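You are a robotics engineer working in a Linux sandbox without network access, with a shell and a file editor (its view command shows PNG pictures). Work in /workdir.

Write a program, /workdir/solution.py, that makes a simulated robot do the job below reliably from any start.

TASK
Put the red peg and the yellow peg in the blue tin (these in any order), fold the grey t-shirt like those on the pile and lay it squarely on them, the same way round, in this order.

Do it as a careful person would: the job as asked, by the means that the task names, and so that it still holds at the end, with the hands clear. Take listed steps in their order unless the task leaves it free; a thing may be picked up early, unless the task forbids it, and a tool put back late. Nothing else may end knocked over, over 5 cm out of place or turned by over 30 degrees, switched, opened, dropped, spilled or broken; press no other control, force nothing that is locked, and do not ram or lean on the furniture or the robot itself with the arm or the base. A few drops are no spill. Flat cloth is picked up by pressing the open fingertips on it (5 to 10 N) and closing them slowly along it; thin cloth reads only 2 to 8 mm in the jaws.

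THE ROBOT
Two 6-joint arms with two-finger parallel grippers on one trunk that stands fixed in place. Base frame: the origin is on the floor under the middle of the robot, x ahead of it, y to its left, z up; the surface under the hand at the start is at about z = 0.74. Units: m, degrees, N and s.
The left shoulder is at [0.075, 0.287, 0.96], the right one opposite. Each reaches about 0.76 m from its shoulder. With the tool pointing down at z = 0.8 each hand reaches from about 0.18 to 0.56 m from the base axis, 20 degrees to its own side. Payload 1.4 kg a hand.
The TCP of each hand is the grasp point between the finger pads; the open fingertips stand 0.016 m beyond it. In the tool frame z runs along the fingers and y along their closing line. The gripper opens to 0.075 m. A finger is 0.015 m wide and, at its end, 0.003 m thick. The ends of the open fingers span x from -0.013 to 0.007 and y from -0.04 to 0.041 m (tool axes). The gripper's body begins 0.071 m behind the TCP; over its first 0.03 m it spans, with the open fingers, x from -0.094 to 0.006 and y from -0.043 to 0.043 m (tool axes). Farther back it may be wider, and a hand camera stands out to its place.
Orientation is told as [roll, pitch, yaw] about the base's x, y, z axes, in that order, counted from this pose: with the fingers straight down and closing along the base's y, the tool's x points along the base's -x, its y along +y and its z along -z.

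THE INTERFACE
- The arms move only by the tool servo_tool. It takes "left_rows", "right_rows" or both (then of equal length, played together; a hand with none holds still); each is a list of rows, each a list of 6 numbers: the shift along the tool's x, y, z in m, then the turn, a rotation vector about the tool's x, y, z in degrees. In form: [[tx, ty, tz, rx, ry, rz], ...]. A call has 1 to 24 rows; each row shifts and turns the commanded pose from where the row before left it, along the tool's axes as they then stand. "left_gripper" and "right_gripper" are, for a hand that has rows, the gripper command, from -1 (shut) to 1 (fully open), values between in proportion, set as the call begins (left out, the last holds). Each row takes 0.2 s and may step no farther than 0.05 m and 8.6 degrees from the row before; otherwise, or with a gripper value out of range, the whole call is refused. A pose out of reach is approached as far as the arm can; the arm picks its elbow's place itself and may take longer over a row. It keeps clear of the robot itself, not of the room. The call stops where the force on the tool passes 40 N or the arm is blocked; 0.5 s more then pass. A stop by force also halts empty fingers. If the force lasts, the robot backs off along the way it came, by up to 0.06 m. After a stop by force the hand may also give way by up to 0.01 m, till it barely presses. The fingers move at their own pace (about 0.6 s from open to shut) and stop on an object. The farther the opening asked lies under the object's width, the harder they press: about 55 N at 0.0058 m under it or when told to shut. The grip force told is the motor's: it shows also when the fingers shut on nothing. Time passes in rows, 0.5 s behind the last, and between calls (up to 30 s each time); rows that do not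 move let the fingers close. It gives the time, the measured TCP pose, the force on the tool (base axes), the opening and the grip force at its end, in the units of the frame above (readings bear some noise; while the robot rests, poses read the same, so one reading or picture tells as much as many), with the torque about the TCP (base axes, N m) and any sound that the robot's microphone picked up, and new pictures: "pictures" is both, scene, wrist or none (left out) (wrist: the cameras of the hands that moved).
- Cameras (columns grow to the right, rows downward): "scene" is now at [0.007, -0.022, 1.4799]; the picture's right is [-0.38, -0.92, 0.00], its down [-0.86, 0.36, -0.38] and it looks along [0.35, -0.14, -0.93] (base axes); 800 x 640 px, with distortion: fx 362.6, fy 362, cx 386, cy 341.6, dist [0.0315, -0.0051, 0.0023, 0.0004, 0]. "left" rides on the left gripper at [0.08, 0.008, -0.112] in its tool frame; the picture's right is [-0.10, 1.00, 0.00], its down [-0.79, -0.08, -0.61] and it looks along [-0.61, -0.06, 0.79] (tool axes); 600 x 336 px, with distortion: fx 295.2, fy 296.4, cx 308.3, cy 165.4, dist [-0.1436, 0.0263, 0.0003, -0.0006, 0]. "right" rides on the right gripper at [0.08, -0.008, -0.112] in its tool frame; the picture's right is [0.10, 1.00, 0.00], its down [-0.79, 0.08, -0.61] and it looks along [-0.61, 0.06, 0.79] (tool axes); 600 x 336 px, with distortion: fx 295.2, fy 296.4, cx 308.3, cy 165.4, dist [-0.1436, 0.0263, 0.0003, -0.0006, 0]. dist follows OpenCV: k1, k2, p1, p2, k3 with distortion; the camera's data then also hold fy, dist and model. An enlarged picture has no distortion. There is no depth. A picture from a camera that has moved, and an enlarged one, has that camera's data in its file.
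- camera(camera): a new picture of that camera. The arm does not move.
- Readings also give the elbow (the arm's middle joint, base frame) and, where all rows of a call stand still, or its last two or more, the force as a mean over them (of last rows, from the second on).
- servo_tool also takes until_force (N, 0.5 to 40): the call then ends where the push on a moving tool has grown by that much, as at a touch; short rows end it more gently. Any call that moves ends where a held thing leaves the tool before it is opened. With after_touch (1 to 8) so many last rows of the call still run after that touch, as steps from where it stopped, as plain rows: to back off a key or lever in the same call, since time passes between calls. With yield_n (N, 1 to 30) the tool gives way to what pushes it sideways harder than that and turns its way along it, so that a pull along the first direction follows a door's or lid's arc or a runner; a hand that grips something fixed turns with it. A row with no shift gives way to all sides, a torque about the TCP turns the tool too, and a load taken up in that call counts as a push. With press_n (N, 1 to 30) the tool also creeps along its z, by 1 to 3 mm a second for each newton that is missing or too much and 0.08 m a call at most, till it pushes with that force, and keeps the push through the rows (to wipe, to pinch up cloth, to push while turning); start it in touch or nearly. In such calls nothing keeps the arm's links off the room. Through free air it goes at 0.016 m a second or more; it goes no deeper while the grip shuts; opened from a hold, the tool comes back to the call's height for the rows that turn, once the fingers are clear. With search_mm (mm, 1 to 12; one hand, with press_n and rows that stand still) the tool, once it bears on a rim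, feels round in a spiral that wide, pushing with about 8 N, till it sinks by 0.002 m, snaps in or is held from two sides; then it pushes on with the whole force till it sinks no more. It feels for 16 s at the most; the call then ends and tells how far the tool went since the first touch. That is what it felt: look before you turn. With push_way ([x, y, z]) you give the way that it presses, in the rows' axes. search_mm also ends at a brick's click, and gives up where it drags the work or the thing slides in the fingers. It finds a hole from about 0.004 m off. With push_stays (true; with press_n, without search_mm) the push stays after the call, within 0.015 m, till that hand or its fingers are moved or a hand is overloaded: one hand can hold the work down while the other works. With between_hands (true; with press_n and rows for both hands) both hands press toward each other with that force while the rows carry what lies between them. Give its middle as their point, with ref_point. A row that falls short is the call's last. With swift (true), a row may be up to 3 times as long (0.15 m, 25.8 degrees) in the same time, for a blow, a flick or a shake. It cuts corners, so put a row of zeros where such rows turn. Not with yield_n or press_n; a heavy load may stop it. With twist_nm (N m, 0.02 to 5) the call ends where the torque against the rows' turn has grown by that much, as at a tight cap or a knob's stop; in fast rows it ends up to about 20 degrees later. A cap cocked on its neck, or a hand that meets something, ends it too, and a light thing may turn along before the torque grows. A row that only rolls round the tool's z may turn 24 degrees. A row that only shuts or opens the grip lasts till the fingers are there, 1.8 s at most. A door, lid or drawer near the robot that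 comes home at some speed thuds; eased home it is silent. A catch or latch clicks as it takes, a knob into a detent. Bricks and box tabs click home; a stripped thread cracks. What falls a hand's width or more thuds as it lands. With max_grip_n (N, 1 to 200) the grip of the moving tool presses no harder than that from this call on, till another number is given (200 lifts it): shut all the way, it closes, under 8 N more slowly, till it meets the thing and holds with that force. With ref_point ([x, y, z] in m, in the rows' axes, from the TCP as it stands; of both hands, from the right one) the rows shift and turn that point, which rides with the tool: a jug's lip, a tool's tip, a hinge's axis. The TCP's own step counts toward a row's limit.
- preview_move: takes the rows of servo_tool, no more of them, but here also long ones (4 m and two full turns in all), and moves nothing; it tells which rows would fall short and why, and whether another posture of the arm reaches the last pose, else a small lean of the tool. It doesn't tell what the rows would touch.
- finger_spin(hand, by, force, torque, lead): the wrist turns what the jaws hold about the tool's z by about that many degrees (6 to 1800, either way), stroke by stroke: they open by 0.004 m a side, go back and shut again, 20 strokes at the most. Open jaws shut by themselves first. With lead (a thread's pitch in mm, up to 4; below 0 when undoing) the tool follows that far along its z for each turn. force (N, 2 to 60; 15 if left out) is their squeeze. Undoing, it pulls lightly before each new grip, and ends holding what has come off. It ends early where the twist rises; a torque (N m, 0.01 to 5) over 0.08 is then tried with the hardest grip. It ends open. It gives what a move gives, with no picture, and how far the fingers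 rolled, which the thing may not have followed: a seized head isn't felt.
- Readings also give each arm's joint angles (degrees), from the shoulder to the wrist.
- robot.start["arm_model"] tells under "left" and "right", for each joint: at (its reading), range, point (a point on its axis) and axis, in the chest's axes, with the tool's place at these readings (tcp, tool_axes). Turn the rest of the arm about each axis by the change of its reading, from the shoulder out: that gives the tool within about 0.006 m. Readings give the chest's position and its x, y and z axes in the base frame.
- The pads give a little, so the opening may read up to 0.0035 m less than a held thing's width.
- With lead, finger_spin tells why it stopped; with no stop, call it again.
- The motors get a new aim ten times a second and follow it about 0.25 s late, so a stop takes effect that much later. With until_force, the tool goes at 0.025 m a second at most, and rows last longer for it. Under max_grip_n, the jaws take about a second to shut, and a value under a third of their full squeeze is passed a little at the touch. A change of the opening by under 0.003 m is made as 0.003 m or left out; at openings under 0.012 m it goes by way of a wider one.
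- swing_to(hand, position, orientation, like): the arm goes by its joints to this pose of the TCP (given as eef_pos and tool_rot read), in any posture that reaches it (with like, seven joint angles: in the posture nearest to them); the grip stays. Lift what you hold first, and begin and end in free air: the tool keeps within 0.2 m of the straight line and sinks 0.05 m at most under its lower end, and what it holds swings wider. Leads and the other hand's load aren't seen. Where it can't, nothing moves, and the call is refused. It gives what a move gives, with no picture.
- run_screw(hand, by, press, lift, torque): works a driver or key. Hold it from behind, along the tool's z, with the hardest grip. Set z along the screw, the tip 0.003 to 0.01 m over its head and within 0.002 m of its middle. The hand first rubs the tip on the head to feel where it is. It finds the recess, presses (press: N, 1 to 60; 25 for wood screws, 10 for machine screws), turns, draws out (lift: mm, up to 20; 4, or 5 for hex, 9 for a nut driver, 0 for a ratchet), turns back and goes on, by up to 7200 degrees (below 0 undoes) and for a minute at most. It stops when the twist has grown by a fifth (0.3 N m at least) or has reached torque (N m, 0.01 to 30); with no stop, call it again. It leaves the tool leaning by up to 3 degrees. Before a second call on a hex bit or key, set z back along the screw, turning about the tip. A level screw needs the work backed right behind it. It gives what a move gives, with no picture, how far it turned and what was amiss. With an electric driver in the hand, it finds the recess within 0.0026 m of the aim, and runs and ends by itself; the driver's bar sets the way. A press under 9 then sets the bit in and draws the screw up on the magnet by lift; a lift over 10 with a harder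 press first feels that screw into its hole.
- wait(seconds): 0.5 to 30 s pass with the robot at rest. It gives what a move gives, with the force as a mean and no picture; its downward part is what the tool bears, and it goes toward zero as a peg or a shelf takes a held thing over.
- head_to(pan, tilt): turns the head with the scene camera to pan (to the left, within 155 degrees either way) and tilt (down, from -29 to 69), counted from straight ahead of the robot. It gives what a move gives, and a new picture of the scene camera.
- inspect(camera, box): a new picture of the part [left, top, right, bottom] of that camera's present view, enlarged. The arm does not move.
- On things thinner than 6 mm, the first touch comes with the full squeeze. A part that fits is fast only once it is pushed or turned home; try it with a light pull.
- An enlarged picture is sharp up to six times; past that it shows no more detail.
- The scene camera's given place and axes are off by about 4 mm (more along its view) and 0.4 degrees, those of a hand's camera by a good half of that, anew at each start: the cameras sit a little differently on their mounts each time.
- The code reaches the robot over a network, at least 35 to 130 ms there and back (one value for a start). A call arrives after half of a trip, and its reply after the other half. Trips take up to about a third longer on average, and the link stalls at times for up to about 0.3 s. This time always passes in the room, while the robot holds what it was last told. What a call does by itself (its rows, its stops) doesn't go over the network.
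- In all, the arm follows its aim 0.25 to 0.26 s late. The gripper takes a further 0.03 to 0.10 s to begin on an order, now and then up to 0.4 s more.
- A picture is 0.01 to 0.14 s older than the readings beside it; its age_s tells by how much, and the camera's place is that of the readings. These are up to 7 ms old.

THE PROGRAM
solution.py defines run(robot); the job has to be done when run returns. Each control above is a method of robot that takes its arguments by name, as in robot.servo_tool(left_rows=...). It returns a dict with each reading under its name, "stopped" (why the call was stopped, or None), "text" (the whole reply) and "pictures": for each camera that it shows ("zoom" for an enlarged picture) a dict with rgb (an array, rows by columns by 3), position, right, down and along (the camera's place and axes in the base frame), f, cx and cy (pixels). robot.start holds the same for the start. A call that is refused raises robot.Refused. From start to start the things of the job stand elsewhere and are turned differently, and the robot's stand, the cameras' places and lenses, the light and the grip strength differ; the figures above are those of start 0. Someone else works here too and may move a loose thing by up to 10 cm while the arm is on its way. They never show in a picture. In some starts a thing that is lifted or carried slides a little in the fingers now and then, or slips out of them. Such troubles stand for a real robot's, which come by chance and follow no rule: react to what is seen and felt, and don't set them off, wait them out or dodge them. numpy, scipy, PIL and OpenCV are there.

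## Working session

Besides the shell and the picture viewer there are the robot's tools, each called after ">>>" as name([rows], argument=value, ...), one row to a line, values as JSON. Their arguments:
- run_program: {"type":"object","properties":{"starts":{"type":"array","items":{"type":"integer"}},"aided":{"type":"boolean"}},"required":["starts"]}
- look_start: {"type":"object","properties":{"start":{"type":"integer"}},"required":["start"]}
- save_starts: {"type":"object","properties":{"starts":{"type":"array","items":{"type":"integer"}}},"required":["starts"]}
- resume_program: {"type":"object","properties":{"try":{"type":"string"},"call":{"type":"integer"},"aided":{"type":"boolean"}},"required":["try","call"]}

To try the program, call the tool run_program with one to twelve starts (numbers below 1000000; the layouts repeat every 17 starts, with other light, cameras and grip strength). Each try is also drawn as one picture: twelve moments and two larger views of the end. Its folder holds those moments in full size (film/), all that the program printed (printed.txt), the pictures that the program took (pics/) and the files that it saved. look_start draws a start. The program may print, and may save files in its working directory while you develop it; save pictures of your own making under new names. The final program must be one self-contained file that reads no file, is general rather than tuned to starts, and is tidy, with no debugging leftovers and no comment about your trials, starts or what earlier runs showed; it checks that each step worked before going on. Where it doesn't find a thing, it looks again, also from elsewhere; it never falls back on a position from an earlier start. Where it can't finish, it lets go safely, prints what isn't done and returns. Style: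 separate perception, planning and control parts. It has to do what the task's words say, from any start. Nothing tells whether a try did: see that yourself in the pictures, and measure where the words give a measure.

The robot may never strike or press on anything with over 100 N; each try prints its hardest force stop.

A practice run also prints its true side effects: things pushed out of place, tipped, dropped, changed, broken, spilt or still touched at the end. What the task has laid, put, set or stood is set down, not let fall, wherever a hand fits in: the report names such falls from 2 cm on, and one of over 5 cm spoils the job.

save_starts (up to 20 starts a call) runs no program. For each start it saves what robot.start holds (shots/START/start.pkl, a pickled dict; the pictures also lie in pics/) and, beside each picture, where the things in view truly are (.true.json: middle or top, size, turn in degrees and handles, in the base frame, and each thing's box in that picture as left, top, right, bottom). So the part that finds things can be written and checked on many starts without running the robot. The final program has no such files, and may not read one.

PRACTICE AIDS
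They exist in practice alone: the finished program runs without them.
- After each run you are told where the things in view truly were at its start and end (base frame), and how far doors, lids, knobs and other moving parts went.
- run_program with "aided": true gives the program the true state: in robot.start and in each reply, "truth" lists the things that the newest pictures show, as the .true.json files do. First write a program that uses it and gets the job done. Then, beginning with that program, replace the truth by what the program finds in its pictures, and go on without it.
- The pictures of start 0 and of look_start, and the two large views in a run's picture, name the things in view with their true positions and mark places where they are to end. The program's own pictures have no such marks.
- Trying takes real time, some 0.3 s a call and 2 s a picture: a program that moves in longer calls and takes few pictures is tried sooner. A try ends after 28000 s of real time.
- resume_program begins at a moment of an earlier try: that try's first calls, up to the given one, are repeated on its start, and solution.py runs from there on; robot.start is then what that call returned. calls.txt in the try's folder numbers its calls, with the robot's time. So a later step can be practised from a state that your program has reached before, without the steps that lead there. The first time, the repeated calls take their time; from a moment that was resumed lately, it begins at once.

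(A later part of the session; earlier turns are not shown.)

```bash
cd /workdir; sed -n 168,200p src/2_see.py; cat src/3_plan.py
```

```text
    unit = picture.pixels_per_metre(at_height(tin.origin, TIN_RIM))
    pixels = np.argwhere(opened(picture.masks[colour], 1))[:, ::-1]
    if not len(pixels):
        return False
    gaps = signed_distance(rim, pixels) / unit
    inside, across = np.sum(gaps < 0), np.sum((gaps > 0.004) & (gaps < 0.04))
    return inside / unit ** 2 > 1e-4 and across < 0.03 * inside


# ---------------------------------------------------------------------------- cloth

@dataclass(frozen=True)
class Outline:
    """A patch of cloth: all of its contour, and the points of it that border on bare table."""
    contour: np.ndarray
    edge: np.ndarray
    z: float

    @property
    def area(self):
        return cv2.contourArea(np.float32(self.contour))

    @property
    def middle(self):
        moments = cv2.moments(np.float32(self.contour))
        return np.array([moments["m10"], moments["m01"]]) / moments["m00"]

    def extreme(self, way):
        """The point that lies farthest that way."""
        reach = self.contour @ way
        return self.contour[reach > reach.max() - 0.002].mean(axis=0)


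# ======================================================================================
# Planning
# ======================================================================================

UPPER_ARM, FOREARM, ELBOW_OFFSET = 0.264, 0.2522, 13.8
WRIST_LINK, WRIST_TO_TCP = 0.074, np.array([0.044, 0, 0.1663])
# The outermost points of a hand in its tool frame: its camera, then its body's corners.
HAND_CORNERS = np.array([(x, side * y, z) for x, y, z in
                         ((0.097, 0.01, -0.128), (-0.092, 0.061, -0.061), (0.005, 0.061, -0.059))
                         for side in (-1, 1)])
HAND_CAMERA, CAMERA_RADIUS = np.array([0.08, 0, -0.112]), 0.035
WRIST_ROOM = 0.145          # between a wrist and the other arm
TRAVEL_HEIGHT = 0.85
GOOD_MARGIN = 10


def azimuth(hand, point):
    return heading(np.asarray(point)[:2] - SHOULDER[hand][:2])


def sag(hand, tip):
    """How far a stretched arm hangs below its readings."""
    return np.array([0, 0, -0.03 * max(0.0, distance(tip, SHOULDER[hand]) - 0.3)])


def grid(*ranges):
    return [values.ravel() for values in np.meshgrid(*ranges, indexing="ij")]


def reach_margin(hand, tcp, axes):
    """The degrees left to the nearest joint stop; 1.7 mm left to full stretch count as one."""
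    wrist = tcp - axes @ WRIST_TO_TCP - SHOULDER[hand]
    radius = np.linalg.norm(wrist[..., :2], axis=-1)
    outward = at_height(wrist[..., :2] / radius[..., None], 0)
    fingers, back = axes[..., 2], -axes[..., 0]
    pitch = np.arctan2(-(fingers * outward).sum(-1), -fingers[..., 2])
    sideways = np.arcsin(np.clip(np.cross(outward, fingers)[..., 2], -1, 1))
    ahead = np.cos(pitch)[..., None] * outward - np.sin(pitch)[..., None] * [0, 0, 1]
    roll = np.arctan2((back * np.cross(ahead, fingers)).sum(-1), (back * ahead).sum(-1))
    out, up = radius + WRIST_LINK * np.sin(pitch) - 0.02, wrist[..., 2] + WRIST_LINK * np.cos(pitch)
    span = np.hypot(out, up)

    def angle_between(a, b, opposite):
        return np.arccos(np.clip((a * a + b * b - opposite ** 2) / (2 * a * b), -1, 1))

    shoulder = np.degrees(np.arctan2(out, up) - angle_between(UPPER_ARM, span, FOREARM))
    elbow = 180 - np.degrees(angle_between(UPPER_ARM, FOREARM, span)) + ELBOW_OFFSET
    bend = 180 + np.degrees(pitch) - shoulder - elbow
    return np.min([600 * (UPPER_ARM + FOREARM - span), 175 - elbow, 88 - np.abs(bend),
                   88 - np.abs(np.degrees(sideways)), 118 - np.abs(np.degrees(roll))], axis=0)


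def hand_corners(tcp, axes):
    return tcp[..., None, :] + np.einsum("...ij,kj->...ki", axes, HAND_CORNERS)


def plate_clearance(tcp, axes):
    x, y, z = np.moveaxis(hand_corners(tcp, axes), -1, 0)
    return np.max([x - PLATE_FRONT, z - PLATE_TOP, np.abs(y) - PLATE_HALF_WIDTH], axis=0).min(axis=-1)


def table_clearance(tcp, axes):
    camera = (tcp + axes @ HAND_CAMERA)[..., 2] - CAMERA_RADIUS
    return np.minimum(camera, hand_corners(tcp, axes)[..., 2].min(axis=-1) - 0.012) - TABLE


def shortfall(hand, tcp, axes, margin=GOOD_MARGIN):
    """By how much poses miss being well within reach and clear all round; zero if they don't."""
    clearance = np.minimum(plate_clearance(tcp, axes) - 0.014, table_clearance(tcp, axes))
    return 1.5 * np.maximum(0, margin - reach_margin(hand, tcp, axes)) + 1000 * np.maximum(0, -clearance)


def hand_pose(hand, tip, yaw, tilt, roll=0.0, level=False, partner=None, under=None):
    """The workable pose with the fingertips at tip that is nearest to these angles.

    With level, the roll is kept, so that both fingertips meet the cloth. With partner, the
    place of the other hand's fingertips, the hand keeps to its own half of the room between.
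    With under, the pose of the other hand, the wrist keeps clear of the arm that reaches past.
    """
    tip = np.asarray(tip, float)
    turns, tilts, rolls = grid(np.arange(-45, 46, 5), np.arange(-24, 49, 2),
                               [0] if level else np.arange(-32, 33, 4))
    axes = tool_axes(yaw + turns, tilt + tilts, roll + rolls)
    tcp = tip - tip_offset(axes)
    cost = (turns / 12) ** 2 + (tilts / 12) ** 2 + (rolls / 10) ** 2 + shortfall(hand, tcp, axes)
    if partner is not None:
        across = (hand_corners(tcp, axes) - tip)[..., :2] @ direction(heading(partner[:2] - tip[:2]))
        cost += 1000 * np.maximum(0, across.max(axis=1) - distance(partner, tip) / 2)
    if under is not None:
        arm = Frame(SHOULDER[OTHER[hand]][:2], azimuth(OTHER[hand], under.tcp - under.axes @ WRIST_TO_TCP))
        cost += 1000 * np.maximum(0, WRIST_ROOM - SIDE[hand] * arm.to_own(tcp - axes @ WRIST_TO_TCP)[:, 1])
    return Pose(tip, axes[np.argmin(cost)])


def within_reach(hand, pose):
    """The pose, drawn towards the shoulder and away from the plate as far as needed."""
    outward = at_height(direction(azimuth(hand, pose.tip)), 0)
    while distance(pose.tip, SHOULDER[hand]) > 0.3 and reach_margin(hand, pose.tcp + 0.01 * outward, pose.axes) < 3:
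        pose = pose.shifted(-0.004 * outward)
    while plate_clearance(pose.tcp, pose.axes) < 0.01:
        pose = pose.shifted([0.003, 0, 0.002])
    return pose


def route(hand, start, goal, height=TRAVEL_HEIGHT, steps=8):
    """A way up to a free height, round the shoulder without swinging wide, and down to the goal."""
    def polar(pose):
        bearing = azimuth(hand, pose.tip)
        yaw, tilt, roll = pose.angles
        return np.array([bearing, distance(pose.tip, SHOULDER[hand]), max(pose.tip[2], height),
                         wrap(yaw - bearing), tilt, roll])

    poses, side = [], SIDE[hand]
    widest = max(side * start.tip[1], side * goal.tip[1], 0.45)
    for bearing, radius, z, yaw, tilt, roll in np.linspace(polar(start), polar(goal), steps + 1):
        outward = side * direction(bearing)[1]
        if outward > 0:
            radius = min(radius, (widest - side * SHOULDER[hand][1]) / outward)
        tip = at_height(SHOULDER[hand][:2] + radius * direction(bearing), z)
        poses.append(within_reach(hand, Pose(tip, tool_axes(bearing + yaw, tilt, roll))))
    return poses + [goal]


# Where the arms hide nothing from the scene camera.
PARKED = {"left": Pose(np.array([0.25, 0.42, 0.985]), tool_axes(20, 10)),
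          "right": Pose(np.array([0.07, -0.57, 0.965]), tool_axes(-88, 10))}


# ---------------------------------------------------------------------------- pegs

@dataclass(frozen=True)
class HeldPeg:
    """A peg's middle and its axes (along, across, up), in the tool frame."""
    middle: np.ndarray
    axes: np.ndarray

    @staticmethod
    def taken(peg, ground, pose):
        yaw = pose.angles[0]
        along = direction(yaw + wrap(peg.yaw - yaw, 180))
        lengthwise = at_height(direction(yaw), 0)
        reach = (peg.origin - pose.tcp[:2]) @ along
        middle = reach * lengthwise + [0, 0, ground + PEG_SIZE[2] / 2 - pose.tcp[2]]
        axes = np.array([lengthwise, np.cross([0, 0, 1], lengthwise), [0, 0, 1]])
        return HeldPeg(middle @ pose.axes, axes @ pose.axes)

    @property
    def corners(self):
        signs = np.transpose(grid((-1, 1), (-1, 1), (-1, 1)))
        return self.middle + (signs * PEG_SIZE / 2) @ self.axes

    def slid(self, by):
        return HeldPeg(self.middle + by * self.axes[0], self.axes)


def plan_peg_grasp(hand, peg, ground, tin, yaw=None):
    """A grasp across the peg; the farther the tin, the flatter, and the nearer to one end.

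    With yaw, the hand keeps to that way round if it can.
    """
    far = distance(tin.origin, SHOULDER[hand])
    tilt = np.interp(far, [0.5, 0.6, 0.68], [14, 27, 36])
    from_middle = np.interp(far, [0.6, 0.75], [0, 0.027])
    yaws, tilts, rolls = grid((peg.yaw, peg.yaw + 180), np.arange(0, 61, 2), np.arange(-20, 21, 4))
    axes = tool_axes(yaws, tilts, rolls)
    fingers = axes[:, :, 2]
    beyond = fingers[:, :2] * (PEG_SIZE[2] / 2 - 0.003) / -fingers[:, 2:]
    tips = at_height(peg.origin - from_middle * direction(yaws).T + beyond, ground + 0.003)
    tcp = tips - tip_offset(axes)
    wanted = azimuth(hand, peg.origin) if yaw is None else yaw
    best = np.argmin(((tilts - tilt) / 12) ** 2 + (rolls / 5) ** 2 + (wrap(yaws - wanted) / 60) ** 2
                     + shortfall(hand, tcp, axes) + shortfall(hand, tcp + [0, 0, 0.04], axes, 2))
    return Pose(tips[best], axes[best])


def plan_peg_release(hand, tin, held, lane):
    """The pose that brings the held peg lowest and clearest into the tin, and a pose over it.

    Lane picks the tin's half. The arm keeps well short of full stretch, where it swings.
    """
    turns, tilts, nearer, aside = grid(np.arange(-45, 46, 5), np.arange(8, 65, 2),
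                                       np.arange(0, 0.03, 0.004), np.arange(0, 0.017, 0.004))
    yaws = azimuth(hand, tin.origin) + turns
    axes = tool_axes(yaws, tilts)
    along, across = direction(yaws).T, direction(yaws + 90).T
    spots = tin.origin - nearer[:, None] * along + lane * aside[:, None] * across
    footprint = np.stack([spots + a * PEG_SIZE[0] / 2 * along + b * PEG_SIZE[1] / 2 * across
                          for a in (-1, 1) for b in (-1, 1)], axis=1)
    room = (TIN_INSIDE / 2 - np.abs(tin.to_own(footprint))).min(axis=(1, 2))

    fingers = np.transpose(grid([0.007], [-0.016, 0.016], np.arange(0.016, -0.07, -0.006)))
    tcp = at_height(spots, TIN_FLOOR) - axes @ held.middle
    points = tcp[:, None] + np.einsum("nij,kj->nki", axes, np.vstack([held.corners, fingers]))
    inside = (np.abs(tin.to_own(points)) < TIN_INSIDE / 2 - 0.002).all(axis=-1)
    fall = np.maximum((np.where(inside, TIN_FLOOR, TIN_RIM) + 0.004 - points[..., 2]).max(axis=1),
                      TABLE + 0.011 - hand_corners(tcp, axes)[..., 2].min(axis=-1))
    rise = np.maximum(0, TIN_RIM + 0.014 - fall - points[..., 2].min(axis=1))
    tcp[:, 2] += fall
    margin = reach_margin(hand, tcp + rise[:, None] * [0, 0, 1], axes)
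    best = np.argmax(1000 * (np.minimum(room, 0.013) + 0.25 * aside - 0.15 * fall - np.maximum(0, fall - 0.034))
                     - 1.5 * np.maximum(0, 6 - margin) - 0.2 * np.maximum(0, 18 - margin))
    pose, ahead = Pose(tcp[best] + tip_offset(axes[best]), axes[best]), at_height(along[best], 0)
    return pose.shifted(-0.004 * ahead), pose.shifted(0.001 * ahead).raised(rise[best])


def plan_tin_lookout(hand, tin, release):
    """A pose over the tin's near side from which the hand's camera sees the tin round the fingers."""
    yaw, tilt, _ = release.angles
    back = min(0.05 * np.tan(np.radians(min(tilt + 30, 80))), 0.125)
    return hand_pose(hand, at_height(tin.origin - back * direction(yaw), TIN_RIM + 0.035), yaw, tilt - 3)


# ---------------------------------------------------------------------------- folding

# Where the sides are pinched, in the shirt's frame (left side).
SLEEVE_GRIP, HEM_GRIP = np.array([0.371, 0.268]), np.array([0.028, 0.173])
SIDE_OPENING, SHOULDER_OPENING, CORNER_OPENING = 0.034, 0.036, 0.055
SHOULDER_REACH = 0.6        # the x up to which the hands can take the shoulders


def plan_work_place(shirt, tin):
    """Where the shirt is to lie for folding: each hand reaches the hem's other corner squarely.

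    The collar is swung to the right to keep the tin clear; the farther, the less room is asked.
    """
    right_hem = np.array([max(PLATE_FRONT + 0.07, shirt.origin[0] + 0.008), -0.138])
    swept = Box(np.array([SHIRT_LENGTH / 2 - 0.01, -0.2]), 0, np.array([SHIRT_LENGTH - 0.02, 0.4 + FOLDED_SIZE[1]]))
    for yaw in range(-3, -25, -1):
        place = Frame(right_hem - Frame(np.zeros(2), yaw).to_base(HEM_GRIP * [1, -1]), yaw)
        if signed_distance(swept.polygon, place.to_own(tin_shell(tin))).min() > 0.04 + 0.0008 * yaw:
            break
    return place


def plan_straightening(shirt):
    """Where the half-folded shirt is drawn to by its right side: away from the tin, and straight."""
    pivot = np.array([SLEEVE_GRIP[0], 0])
    return Frame(shirt.to_base(pivot - [0, 0.03]) - pivot, 0.0)


def hanging_loss(height, tautness=0.12):
    """How much nearer than its length a dragged cloth's edge is when it is held that high."""
    length = np.sqrt(height ** 2 + 2 * tautness * height)
    return length - tautness * np.arcsinh(length / tautness)


def held_spot(frame, pinch, opening, middle):
    """The spot that a pinch holds, in a frame: what lay under the finger nearer the cloth's middle."""
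    way = direction(pinch.angles[0] + 90)
    return frame.to_own(pinch.tip[:2] + opening / 2 * way * np.sign(way @ (middle - pinch.tip[:2])))


def leant(pinch, inward, lean):
    """The pinch, leant on the finger that is farther from the cloth's middle."""
    yaw, tilt, roll = pinch.angles
    return Pose(pinch.tip, tool_axes(yaw, tilt, roll + lean * np.sign(direction(yaw + 90) @ inward[:2])))


def hand_path(hand, tips, first, last, shares=None, under=None):
    """Poses through tips; shares tell how far the hand's angles have gone over from first to last."""
    shares = shares or np.linspace(0, 1, len(tips) + 1)[1:]
    return [hand_pose(hand, tip, *np.add(first, share * np.subtract(last, first)), under=other)
            for tip, share, other in zip(tips, shares, under or [None] * len(tips))]


def plan_lookout(hand, pinch, height=0.04):
    """A pose over a pinch from which the hand's camera sees the spot beyond the fingertips."""
    yaw, tilt, _ = pinch.angles
    ahead = max(0, 0.04 - height * np.tan(np.radians(min(tilt + 32, 80))))
    return within_reach(hand, pinch.shifted(at_height(ahead * direction(yaw), height)))


def side_angles(angles, side, frame):
    """A hand's angles, given for a frame's left side, as they are on that side."""
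    return np.multiply(angles, [SIDE[side], 1, SIDE[side]]) + [frame.yaw, 0, 0]


@dataclass(frozen=True)
class SideHold:
    """How a hand carries its part of the shirt's left side."""
    grip: np.ndarray    # where it pinches
    height: float       # while it drags the shirt
    loss: float         # how much nearer than its length the cloth then is
    tautening: float    # how far it is shifted towards the collar
    pinching: tuple     # its angles as it pinches,
    dragging: tuple     # while it drags
    laying: tuple       # and as it lays the side down
    way_over: tuple     # (past the fold, height) in lengths of the flap, and the share of its turn


# The hem's flap is short and stiff: it is lifted till it hangs, and then lowered from above.
HEM_HOLD = SideHold(HEM_GRIP, 0.04, 0.004, 0.002, (0, -25, 0), (5, -10, 30), (5, -12, 38),
                    ((0, 1, 0.6), (0.5, 1.3, 1), (0.9, 0.75, 1), (1, 0, 1)))
SLEEVE_HOLD = SideHold(SLEEVE_GRIP, 0.115, 0.021, 0.005, (-18, 22, 0), (-5, 28, 0), (-30, 40, 0),
                       ((0, 0.87, 0.25), (0.5, 0.75, 0.5), (0.87, 0.43, 0.75), (0.985, 0.15, 1)))
SIDE_HOLDS = {side: {OTHER[side]: HEM_HOLD, side: SLEEVE_HOLD} for side in SIDE}
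LAYING_HEIGHT = 0.023


def plan_side_pinches(shirt, side):
    """The pinches on a side of the shirt: the other side's hand at the hem, its own at the sleeve."""
    return {hand: hand_pose(hand, at_height(shirt.to_base(hold.grip * [1, SIDE[side]]), TABLE),
                            *side_angles(hold.pinching, side, shirt), level=True)
            for hand, hold in SIDE_HOLDS[side].items()}


def side_paths(side, tips, first, last, shares):
    """Both hands' paths along a side; the hand at the hem keeps clear of the arm that reaches past."""
    paths = {}
    for hand in (side, OTHER[side]):
        paths[hand] = hand_path(hand, tips[hand], first[hand], last[hand], shares.get(hand), paths.get(side))
    return paths


def pinched_spots(shirt, side, pinches):
    """The spots of a side, in the shirt's frame, that these pinches take."""
    middle = shirt.to_base([SHIRT_LENGTH / 2, 0])
    return {hand: held_spot(shirt, pinches[hand], SIDE_OPENING, middle) + [hold.tautening, 0]
            for hand, hold in SIDE_HOLDS[side].items()}


def dragged_spots(shirt, side, spots, poses):
    """Those spots, checked by where the hands are once the cloth is taut; in doubt, the flap is short."""
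    checked = {}
    for hand, hold in SIDE_HOLDS[side].items():
        (u, v), (hand_u, hand_v) = spots[hand], shirt.to_own(poses[hand].tip)
        doubt = abs(hand_v + SIDE[side] * hold.loss - v)
        checked[hand] = np.array([(u + hand_u) / 2, v - SIDE[side] * doubt])
    return checked


def plan_side_drag(shirt, place, side, pinches):
    """Lift a side and drag the shirt to its place by it."""
    sign, holds, tips = SIDE[side], SIDE_HOLDS[side], {}
    for hand, spot in pinched_spots(shirt, side, pinches).items():
        hold = holds[hand]
        start = pinches[hand].tip[:2] - sign * hanging_loss(hold.height) * shirt.axes[1]
        end = place.to_base(spot - [0, sign * 1.3 * hold.loss])
        tips[hand] = at_height(np.linspace(start, end, 3), TABLE + hold.height)
    return side_paths(side, tips, {hand: pose.angles for hand, pose in pinches.items()},
                      {hand: side_angles(hold.dragging, side, place) for hand, hold in holds.items()}, {})


def plan_side_fold(shirt, side, spots, widths):
    """Take the held spots over, so that the side is left a little wider than widths (hem, shoulder)."""
    sign, holds, tips = SIDE[side], SIDE_HOLDS[side], {}
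    for (hand, hold), width in zip(holds.items(), widths + 0.008):
        flap = sign * spots[hand][1] - width
        tips[hand] = [at_height(shirt.to_base([spots[hand][0], sign * (width - past * flap)]),
                                TABLE + max(LAYING_HEIGHT, 0.006 + up * flap)) for past, up, _ in hold.way_over]
    return side_paths(side, tips, {hand: side_angles(hold.dragging, side, shirt) for hand, hold in holds.items()},
                      {hand: side_angles(hold.laying, side, shirt) for hand, hold in holds.items()},
                      {hand: [share for _, _, share in hold.way_over] for hand, hold in holds.items()})


def plan_right_widths(left):
    """At the hem the right side makes up for the left one; at the shoulder it keeps the collar in the middle."""
    return HALF_WIDTH + np.array([-0.3, 0.3]) * np.clip(left - HALF_WIDTH, -0.02, 0.02) - [0, 0.006]


def plan_drawing_in(poses, inward, excess):
    """Draw a laid flap farther over, by each hand as far as the fold lies too far out there."""
    paths = {}
    for hand, too_far in excess.items():
        too_far = np.clip(too_far, 0, 0.02)
        shift = at_height(2 * too_far * inward, 0)
        paths[hand] = [poses[hand].shifted(0.6 * shift).raised(too_far), poses[hand].shifted(shift)]
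    return paths


def nearest_on(path, pose):
    return int(np.argmin([np.linalg.norm(waypoint.tip - pose.tip) for waypoint in path]))


def plan_laying_back(hand, path, now, outward):
    """The way back along a path from where a hand has got to, to lay its cloth out flat again."""
    back = path[:nearest_on(path, now)][::-1] or [now]
    tip = back[-1].tip[:2] + hanging_loss(max(0, back[-1].tip[2] - TABLE)) * outward
    return back + [hand_pose(hand, at_height(tip, TABLE + 0.012), *back[-1].angles[:2])]


def plan_pull_nearer(strip, outline):
    """The right hand's stroke, near the hem, that brings the shoulders within reach; None if they are."""
    corners = shoulder_corners(strip, outline)
    shift = max(np.mean([corner[0] for corner in corners.values()]) - SHOULDER_REACH,
                *(distance(corner, SHOULDER[hand]) - SHOULDER_REACH - 0.03 for hand, corner in corners.items()))
    if shift < 0.015:
        return None
    shift = np.array([-shift - 0.008, 0])
    hem = strip.corner((-1, 0))
    start = hem + max(0.06, PLATE_FRONT + 0.075 - shift[0] - hem[0]) * strip.axes[0]
    end = hand_pose("right", at_height(start + shift, TABLE + 0.006), strip.yaw, -10, level=True)
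    return {"right": [end.shifted(at_height(-shift, 0)), end]}


def shoulder_corners(strip, outline):
    return {hand: outline.extreme(direction(strip.yaw + 55 * side)) for hand, side in SIDE.items()}


def edge_pinch(hand, point, outward, tilt, inside=0.012, lean=7, partner=None):
    """A pinch over a thick edge: one finger on the table outside it and one on the cloth."""
    bearing = azimuth(hand, point)
    yaw = bearing + wrap(heading(outward) + 90 - bearing, 180)
    outer_finger = np.sign(direction(yaw + 90) @ outward)
    tip = at_height(point - inside * outward, TABLE + 0.008)
    return hand_pose(hand, tip, yaw, tilt, -lean * outer_finger, level=True, partner=partner)


def plan_both_hands(frame, profile, half_span, angles):
    """Paths side by side along a frame's u. By waypoint, profile tells u, the height and how far
    the right hand is drawn towards the left one, and angles tells the left hand's."""
    paths = {hand: [] for hand in SIDE}
    for (u, height, drawn_in), lean in zip(profile, angles):
        tips = {"left": frame.to_base([u, half_span]), "right": frame.to_base([u, drawn_in - half_span])}
        for hand, path in paths.items():
            path.append(hand_pose(hand, at_height(tips[hand], TABLE + height), *side_angles(lean, hand, frame),
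                                  partner=tips[OTHER[hand]]))
    return paths


class ShoulderFold:
    """Lift the shoulders, which draws the hem away from the robot, and lay them on the hem.

    The right sleeve lies uppermost and may swing open as it hangs. The right hand is drawn in
    meanwhile, so that this sleeve comes down well inside the strip.
    """

    HEIGHT = 0.22
    LENGTH = 0.232                                      # from hem to fold, with the collar on the hem
    FROM_SIDE, FROM_END = 0.025, 0.012                  # how far inside its corner a shoulder is pinched
    HANGING, LAYING = (-70, 30, 8), (-90, 25, 18)       # the left hand's angles
    TURN = (0, 0, 0.2, 0.7, 1)                          # the share of the turn between them, on the way over
    LIFT = ((-0.01, 0.05, 0), (-0.005, 0.14, 0), (0.01, HEIGHT, 0))
    OVER = ((0.2, 0.195, 0.03), (0.13, 0.15, 0.038), (0.07, 0.1, 0.023), (0.02, 0.05, 0.006), (-0.006, 0.02, 0))

    def __init__(self, strip, outline):
        corners = shoulder_corners(strip, outline)
        self.pinches = {hand: edge_pinch(hand, corners[hand] - self.FROM_SIDE * side * strip.axes[1],
                                         direction(strip.yaw + 17 * side), 25, self.FROM_END, 2, corners[OTHER[hand]])
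                        for hand, side in SIDE.items()}
        self.lane = Frame(np.mean([pose.tip[:2] for pose in self.pinches.values()], axis=0), strip.yaw)
        held = np.array([held_spot(self.lane, pose, SHOULDER_OPENING, strip.origin) for pose in self.pinches.values()])
        collar = self.lane.to_own([outline.extreme(direction(strip.yaw + 12 * side)) for side in SIDE.values()])
        self.collar = collar.mean(axis=0) - held.mean(axis=0)
        self.half_span = distance(*held) / 2 + 0.005

    def lift(self):
        first = np.mean([(pose.angles - [self.lane.yaw, 0, 0]) * [SIDE[hand], 1, SIDE[hand]]
                         for hand, pose in self.pinches.items()], axis=0)
        return plan_both_hands(self.lane, self.LIFT, self.half_span, np.linspace(first, self.HANGING, 4)[1:])

    def hem_when_lifted(self):
        u = 0.01 + self.collar[0] - SHIRT_LENGTH + hanging_loss(self.HEIGHT, 0.06)
        return Frame(self.lane.to_base([u, 0]), self.lane.yaw)

    def over(self, hem):
        """The way over; it ends a little short, and aside so that collar and shoulders share any offset."""
        end = Frame(hem.to_base([self.collar[0] + 0.002, -np.clip(self.collar[1] / 2, -0.01, 0.01)]), hem.yaw)
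        angles = [np.add(self.HANGING, share * np.subtract(self.LAYING, self.HANGING)) for share in self.TURN]
        return plan_both_hands(end, self.OVER, self.half_span, angles)


def plan_turning_stroke(bundle, goal):
    """Both hands' poses as they press near opposite corners and turn the bundle to goal."""
    turn = goal.yaw - bundle.yaw
    way = [Frame(origin, bundle.yaw + turn * share)
           for origin, share in zip(np.linspace(bundle.origin, goal.origin, 5), np.linspace(0, 1, 5))]
    spots = np.transpose(grid((-1, 1), (-1, 1))) * (bundle.size / 2 - [0.045, 0.035])
    left = max(spots, key=lambda spot: way[2].to_base(spot)[1])
    paths = {}
    for hand, spot in (("left", left), ("right", -left)):
        yaw = azimuth(hand, way[2].to_base(spot)) - way[2].yaw
        paths[hand] = [hand_pose(hand, at_height(place.to_base(spot * spread), TABLE + 0.012), yaw + place.yaw, 10,
                                 partner=place.to_base(-spot))
                       for place, spread in zip(way, (1, 1.03, 1.04, 1.04, 1.04))]
    return paths


def plan_slide(hand, bundle, goal):
    """A stroke that takes the bundle to goal: pressed on ahead of its middle, it trails straight."""
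    way = heading(goal.origin - bundle.origin)
    lever = np.clip(0.66 - distance(goal.origin, SHOULDER[hand]), 0.035, 0.065) * direction(way - goal.yaw)
    start, end = bundle.to_base(lever), goal.to_base(lever) + 0.012 * direction(way)
    yaw = azimuth(hand, end) + wrap(way + 90 - azimuth(hand, end), 180)
    yaw, tilt, _ = hand_pose(hand, at_height(end, TABLE + 0.04), yaw, 10, level=True).angles
    return {hand: [hand_pose(hand, at_height(tip, TABLE + 0.015), yaw + turn, tilt, level=True)
                   for tip, turn in zip(np.linspace(start, end, 3), np.linspace(wrap(bundle.yaw - goal.yaw), 0, 3))]}


def plan_place_beside(pile):
    """Where the bundle's diagonal is in line with the pile's."""
    return Box(pile.to_base(FOLDED_SIZE + 0.012), pile.yaw, FOLDED_SIZE)


class DrawingOn:
    """Draw the bundle onto the pile by its near corner, and steer it so that it comes to trail square."""

    HAND = "right"
    STATIONS = ((0.21, 0.054), (0.105, 0.085), (0.035, 0.085))  # the way left, and the height over the pile
    CLIMBING_TURN = -3                                          # as the bundle rides up the pile's corner

    def __init__(self, bundle, outline, pile):
        outward = direction(heading(bundle.corner((-1, -1)) - bundle.origin))
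        self.pinch = edge_pinch(self.HAND, outline.extreme(outward), outward, 10)
        held = held_spot(bundle, self.pinch, CORNER_OPENING, bundle.origin)
        self.lever = held - bundle.to_own(outline.middle)
        self.diagonal = bundle.to_own(outline.extreme(-outward)) - held
        self.inertia = (bundle.size ** 2).sum() / 12 + self.lever @ self.lever
        self.end = pile.to_base(held - [0.012 + (pile.size[0] - bundle.size[0]) / 4, 0.015])
        self.pull = direction(pile.yaw + heading(self.lever))
        self.angles = (heading(self.pull) + 90, 25, 8)
        self.wanted_yaw = pile.yaw - self.CLIMBING_TURN
        self.held = Frame(bundle.to_base(held), bundle.yaw)     # the held spot, with the bundle's yaw

    def trailed(self, way):
        """The bundle's yaw once the held spot has gone on through these places."""
        yaw = self.held.yaw
        for step in np.repeat(np.diff([self.held.origin, *way], axis=0) / 10, 10, axis=0):
            arm = Frame(np.zeros(2), yaw).to_base(self.lever)
            yaw += np.degrees((arm[0] * step[1] - arm[1] * step[0]) / self.inertia)
        return yaw

    @property
    def trailing_corner(self):
        return self.held.to_base(self.diagonal)

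    def observe(self, corner):
        self.held = Frame(self.held.origin, heading(corner - self.held.origin) - heading(self.diagonal))

    def lift(self):
        tip = at_height(self.pinch.tip[:2] + 0.02 * self.pull, PILE_TOP + 0.022)
        return hand_path(self.HAND, [tip], self.pinch.angles, self.angles, [0.2])

    def steer(self, way_left, height):
        """On to a station, as far to one side as it takes for the bundle to arrive square."""
        lane, room = Frame(self.end, heading(self.pull)), min(0.04, 0.012 + way_left / 5)
        place = min((lane.to_base([-way_left, aside]) for aside in np.linspace(-room, room, 21)),
                    key=lambda place: abs(wrap(self.trailed([place, self.end]) - self.wanted_yaw)))
        self.held = Frame(place, self.trailed([place]))
        return hand_path(self.HAND, [at_height(place, PILE_TOP + height)], self.pinch.angles, self.angles,
                         [0.85 - 2 * way_left])

    def lay_down(self):
        tips = [at_height(self.end + ahead * self.pull, PILE_TOP + height) for ahead, height in ((-0.01, 0.07), (0.003, 0.02))]
        return hand_path(self.HAND, tips, self.pinch.angles, self.angles, [0.85, 1])
```

```bash
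cd /workdir; cat src/4_act.py
```

```text
# ======================================================================================
# Control
# ======================================================================================

STRAIGHT_UP = np.array([0, 0, 0.008])


class Arms:
    """Moves the hands. Poses are true ones: the readings' known error is allowed for."""

    MOST_ROWS = 24

    def __init__(self, robot):
        self.robot, self.reply = robot, robot.start
        self.error, self.skew = {}, {}      # how each hand is truly shifted and turned from its reading
        self.forget_errors()

    def forget_errors(self):
        for hand in SIDE:
            self.error[hand], self.skew[hand] = np.zeros(3), np.eye(3)

    def reading(self, hand):
        roll, pitch, yaw = self.reply[hand + "_tool_rot"]
        axes = tool_axes(yaw, -pitch, roll)
        return Pose(np.array(self.reply[hand + "_eef_pos"]) + tip_offset(axes), axes)

    def pose(self, hand):
        read = self.reading(hand)
        return Pose(read.tip + self.error[hand] + sag(hand, read.tip), self.skew[hand] @ read.axes)

    def as_read(self, hand, pose):
        return Pose(pose.tip - self.error[hand] - sag(hand, pose.tip), self.skew[hand].T @ pose.axes)

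    def poses(self):
        return {hand: self.pose(hand) for hand in SIDE}

    def opening(self, hand):
        return self.reply[hand + "_grip_width"]

    def holds(self, hand):
        return self.opening(hand) > 0.0004 and self.reply[hand + "_grasp_force"] > 4.5

    def correct(self, hand, error):
        """Take note that the hand is truly off its reading by error (shift, then turn)."""
        self.error[hand] = error[:3] - sag(hand, self.reading(hand).tip)
        self.skew[hand] = Rotation.from_rotvec(error[3:], degrees=True).as_matrix()

    def workable(self, hand, pose):
        """The pose, leant as far as it takes to stay within reach with the readings' error."""
        read = self.as_read(hand, pose)
        read = read.raised(pose.tip[2] - read.tip[2])
        if shortfall(hand, read.tcp, read.axes, GOOD_MARGIN - 3) < 1:
            return pose
        return Pose(pose.tip, self.skew[hand] @ hand_pose(hand, read.tip, *read.angles, level=True).axes)

    def come_to_rest(self):
        """The soft arms swing on after a move, and the readings don't show it."""
        self.reply = self.robot.wait(seconds=0.5)

    def look(self, hand):
        self.come_to_rest()
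        return Picture(self.robot.camera(camera=hand)["pictures"][hand])

    def _play(self, rows, grips, **options):
        """Play the rows; tell how many were done before one fell short."""
        grips = {hand + "_gripper": float(np.clip(2 * width / FULL_OPENING - 1, -1, 1))
                 for hand, width in (grips or {}).items()}
        count = len(next(iter(rows.values())))
        for first in range(0, count, self.MOST_ROWS):
            part = {hand + "_rows": rows[hand][first:first + self.MOST_ROWS] for hand in rows}
            self.reply = self.robot.servo_tool(**part, **grips, **options)
            stopped = self.reply["stopped"]
            if stopped and "left the tool" in stopped:
                return count
            if stopped:
                raise Setback(f"a move was stopped ({stopped})")
            short = re.search(r"as far as the arm can: row (\d+)", self.reply["text"])
            if short:
                return first + int(short.group(1)) - 1
        return count

    def _rows(self, stages, step, turn):
        """The rows from where the hands have got to through the stages, and each row's stage."""
        now = {hand: self.reading(hand) for hand in stages[0]}
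        rows, stage_of_row = {hand: [] for hand in now}, []
        for index, stage in enumerate(stages):
            goals = {hand: self.as_read(hand, goal) for hand, goal in stage.items()}
            count = int(np.ceil(max(max(np.linalg.norm(goal.tcp - now[hand].tcp) / step,
                                        np.linalg.norm(now[hand].turn_to(goal)) / turn, 1)
                                    for hand, goal in goals.items())))
            for hand, goal in goals.items():
                poses = [now[hand].towards(goal, share) for share in np.linspace(0, 1, count + 1)]
                rows[hand] += [np.r_[(b.tcp - a.tcp) @ a.axes, a.turn_to(b)].tolist()
                               for a, b in zip(poses, poses[1:])]
            stage_of_row += [index] * count
            now = goals
        return rows, stage_of_row

    def follow(self, paths, step=0.025, turn=7.0, grips=None, rest=0, must_arrive=True, **options):
        """Move the hands through their poses together; a pose that they can't reach is left out."""
        stages = [dict(zip(paths, goals)) for goals in zip(*paths.values())]
        while stages:
            rows, stage_of_row = self._rows(stages, step, turn)
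            done = self._play({hand: rows[hand] + [[0] * 6] * rest for hand in rows}, grips, **options)
            stages = stages[stage_of_row[done] + 1:] if done < len(stage_of_row) else []
        for hand, path in paths.items():
            if must_arrive and np.linalg.norm(self.pose(hand).tip - path[-1].tip) > 0.04:
                raise Setback(f"the {hand} hand did not get where it was sent")

    def go(self, goals, **options):
        self.follow({hand: [goal] for hand, goal in goals.items()}, **options)

    def settle(self, goals, at_rest=False):
        """Take out what the soft joints have left of the way to the goals."""
        if at_rest:
            self.come_to_rest()
        if any(np.linalg.norm(self.pose(hand).tip - goal.tip) > 0.003 for hand, goal in goals.items()):
            self.go(goals)

    def stay(self, hands, rows=1, grips=None, **options):
        self._play({hand: [[0] * 6] * rows for hand in hands}, grips, **options)

    def travel(self, goals, height=TRAVEL_HEIGHT, step=0.04, grips=None):
        paths = {hand: route(hand, self.pose(hand), goal, height) for hand, goal in goals.items()}
        self.follow(paths, step=step, turn=8.0, grips=grips)

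    def park(self):
        self.forget_errors()
        away = {hand: pose for hand, pose in PARKED.items()
                if np.linalg.norm(self.pose(hand).tip - pose.tip) > 0.03}
        if not away:
            return
        try:
            self.travel(away)
        except Setback:
            for hand, pose in away.items():
                self.go({hand: self.pose(hand).shifted([0.02, 0, 0.04])}, must_arrive=False)
                self.travel({hand: pose})

    def pressing(self, hand, force):
        """The options of a call that keeps the hand pressed down."""
        return {"press_n": force, "push_way": (-self.reading(hand).axes[2]).tolist()}

    def touch_down(self, hand, pose, force):
        """Bring the fingertips down on what lies at the pose, till they sink no more."""
        self.go({hand: pose.raised(0.004)}, rest=3, **self.pressing(hand, force))
        for _ in range(4):
            before = self.pose(hand).tip[2]
            self.stay([hand], 2, **self.pressing(hand, force))
            if before - self.pose(hand).tip[2] < 0.003:
                return
        raise Setback(f"the {hand} hand found nothing to press on")

    def pinch(self, hand, pose, opening, ground=TABLE):
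        """Press the open fingertips on cloth and close them along it."""
        pose = self.workable(hand, pose)
        self.go({hand: pose.raised(0.016)}, grips={hand: opening}, rest=1)
        for _ in range(2):
            if distance(self.pose(hand).tip, pose.tip) > 0.004:
                self.go({hand: pose.raised(0.014)}, rest=1)
        self.touch_down(hand, pose, 7)
        self.error[hand][2] += ground + 0.003 - self.pose(hand).tip[2]
        for width in (0.03, 0.012):
            if width < opening - 0.015:
                self.stay([hand], grips={hand: width}, **self.pressing(hand, 7))
        self.stay([hand], grips={hand: 0})

    def pinch_edge(self, hand, pose, opening, inward, thickness):
        """Pinch till all layers are held: deeper in after a miss, farther out after a thin hold."""
        for lean, share in ((1.5, 1), (3.5, 0.7), (-1, 0)):
            self.pinch(hand, leant(pose, inward, lean), opening)
            if self.holds(hand) and self.opening(hand) > share * thickness:
                return
            pose = pose.shifted((-0.004 if self.holds(hand) else 0.003) * inward)
        raise Setback(f"the {hand} hand got no hold of the shirt")

    def carry(self, paths, step=0.02):
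        """Take the held cloth along the paths."""
        paths = {hand: [self.workable(hand, pose) for pose in path] for hand, path in paths.items()}
        self.follow(paths, step=step, grips={hand: 0 for hand in paths}, must_arrive=False)
        for hand in paths:
            if not self.holds(hand):
                raise Slip(f"the shirt slipped out of the {hand} hand")
        self.settle({hand: path[-1] for hand, path in paths.items()})

    def rise(self, shifts):
        """Shift the hands a little, each its own way, and lift them clear."""
        paths = {}
        for hand, shift in shifts.items():
            out = self.pose(hand).shifted(shift)
            paths[hand] = [within_reach(hand, out),
                           self.workable(hand, hand_pose(hand, out.raised(0.06).tip, *out.angles))]
        self.follow(paths, must_arrive=False)

    def let_go(self, aways, opening=0.024):
        """Open the hands and draw them out of the cloth."""
        self.stay(aways, grips={hand: opening for hand in aways})
        self.rise(aways)

    def push_along(self, paths, opening, force=6, step=0.015):
        """Press the open fingertips on folded cloth and take it along the paths over the table."""
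        self.travel({hand: path[0].raised(0.025) for hand, path in paths.items()},
                    grips={hand: opening for hand in paths})
        for hand, path in paths.items():
            self.touch_down(hand, path[0], force)
        offsets = {hand: self.pose(hand).tip - path[0].tip for hand, path in paths.items()}
        pressing = self.pressing(*paths, force) if len(paths) == 1 else {"press_n": force}
        self.follow({hand: [pose.shifted(offsets[hand]) for pose in path[1:]] for hand, path in paths.items()},
                    step=step, turn=6.0, must_arrive=False, **pressing)
        self.rise({hand: STRAIGHT_UP for hand in paths})
```

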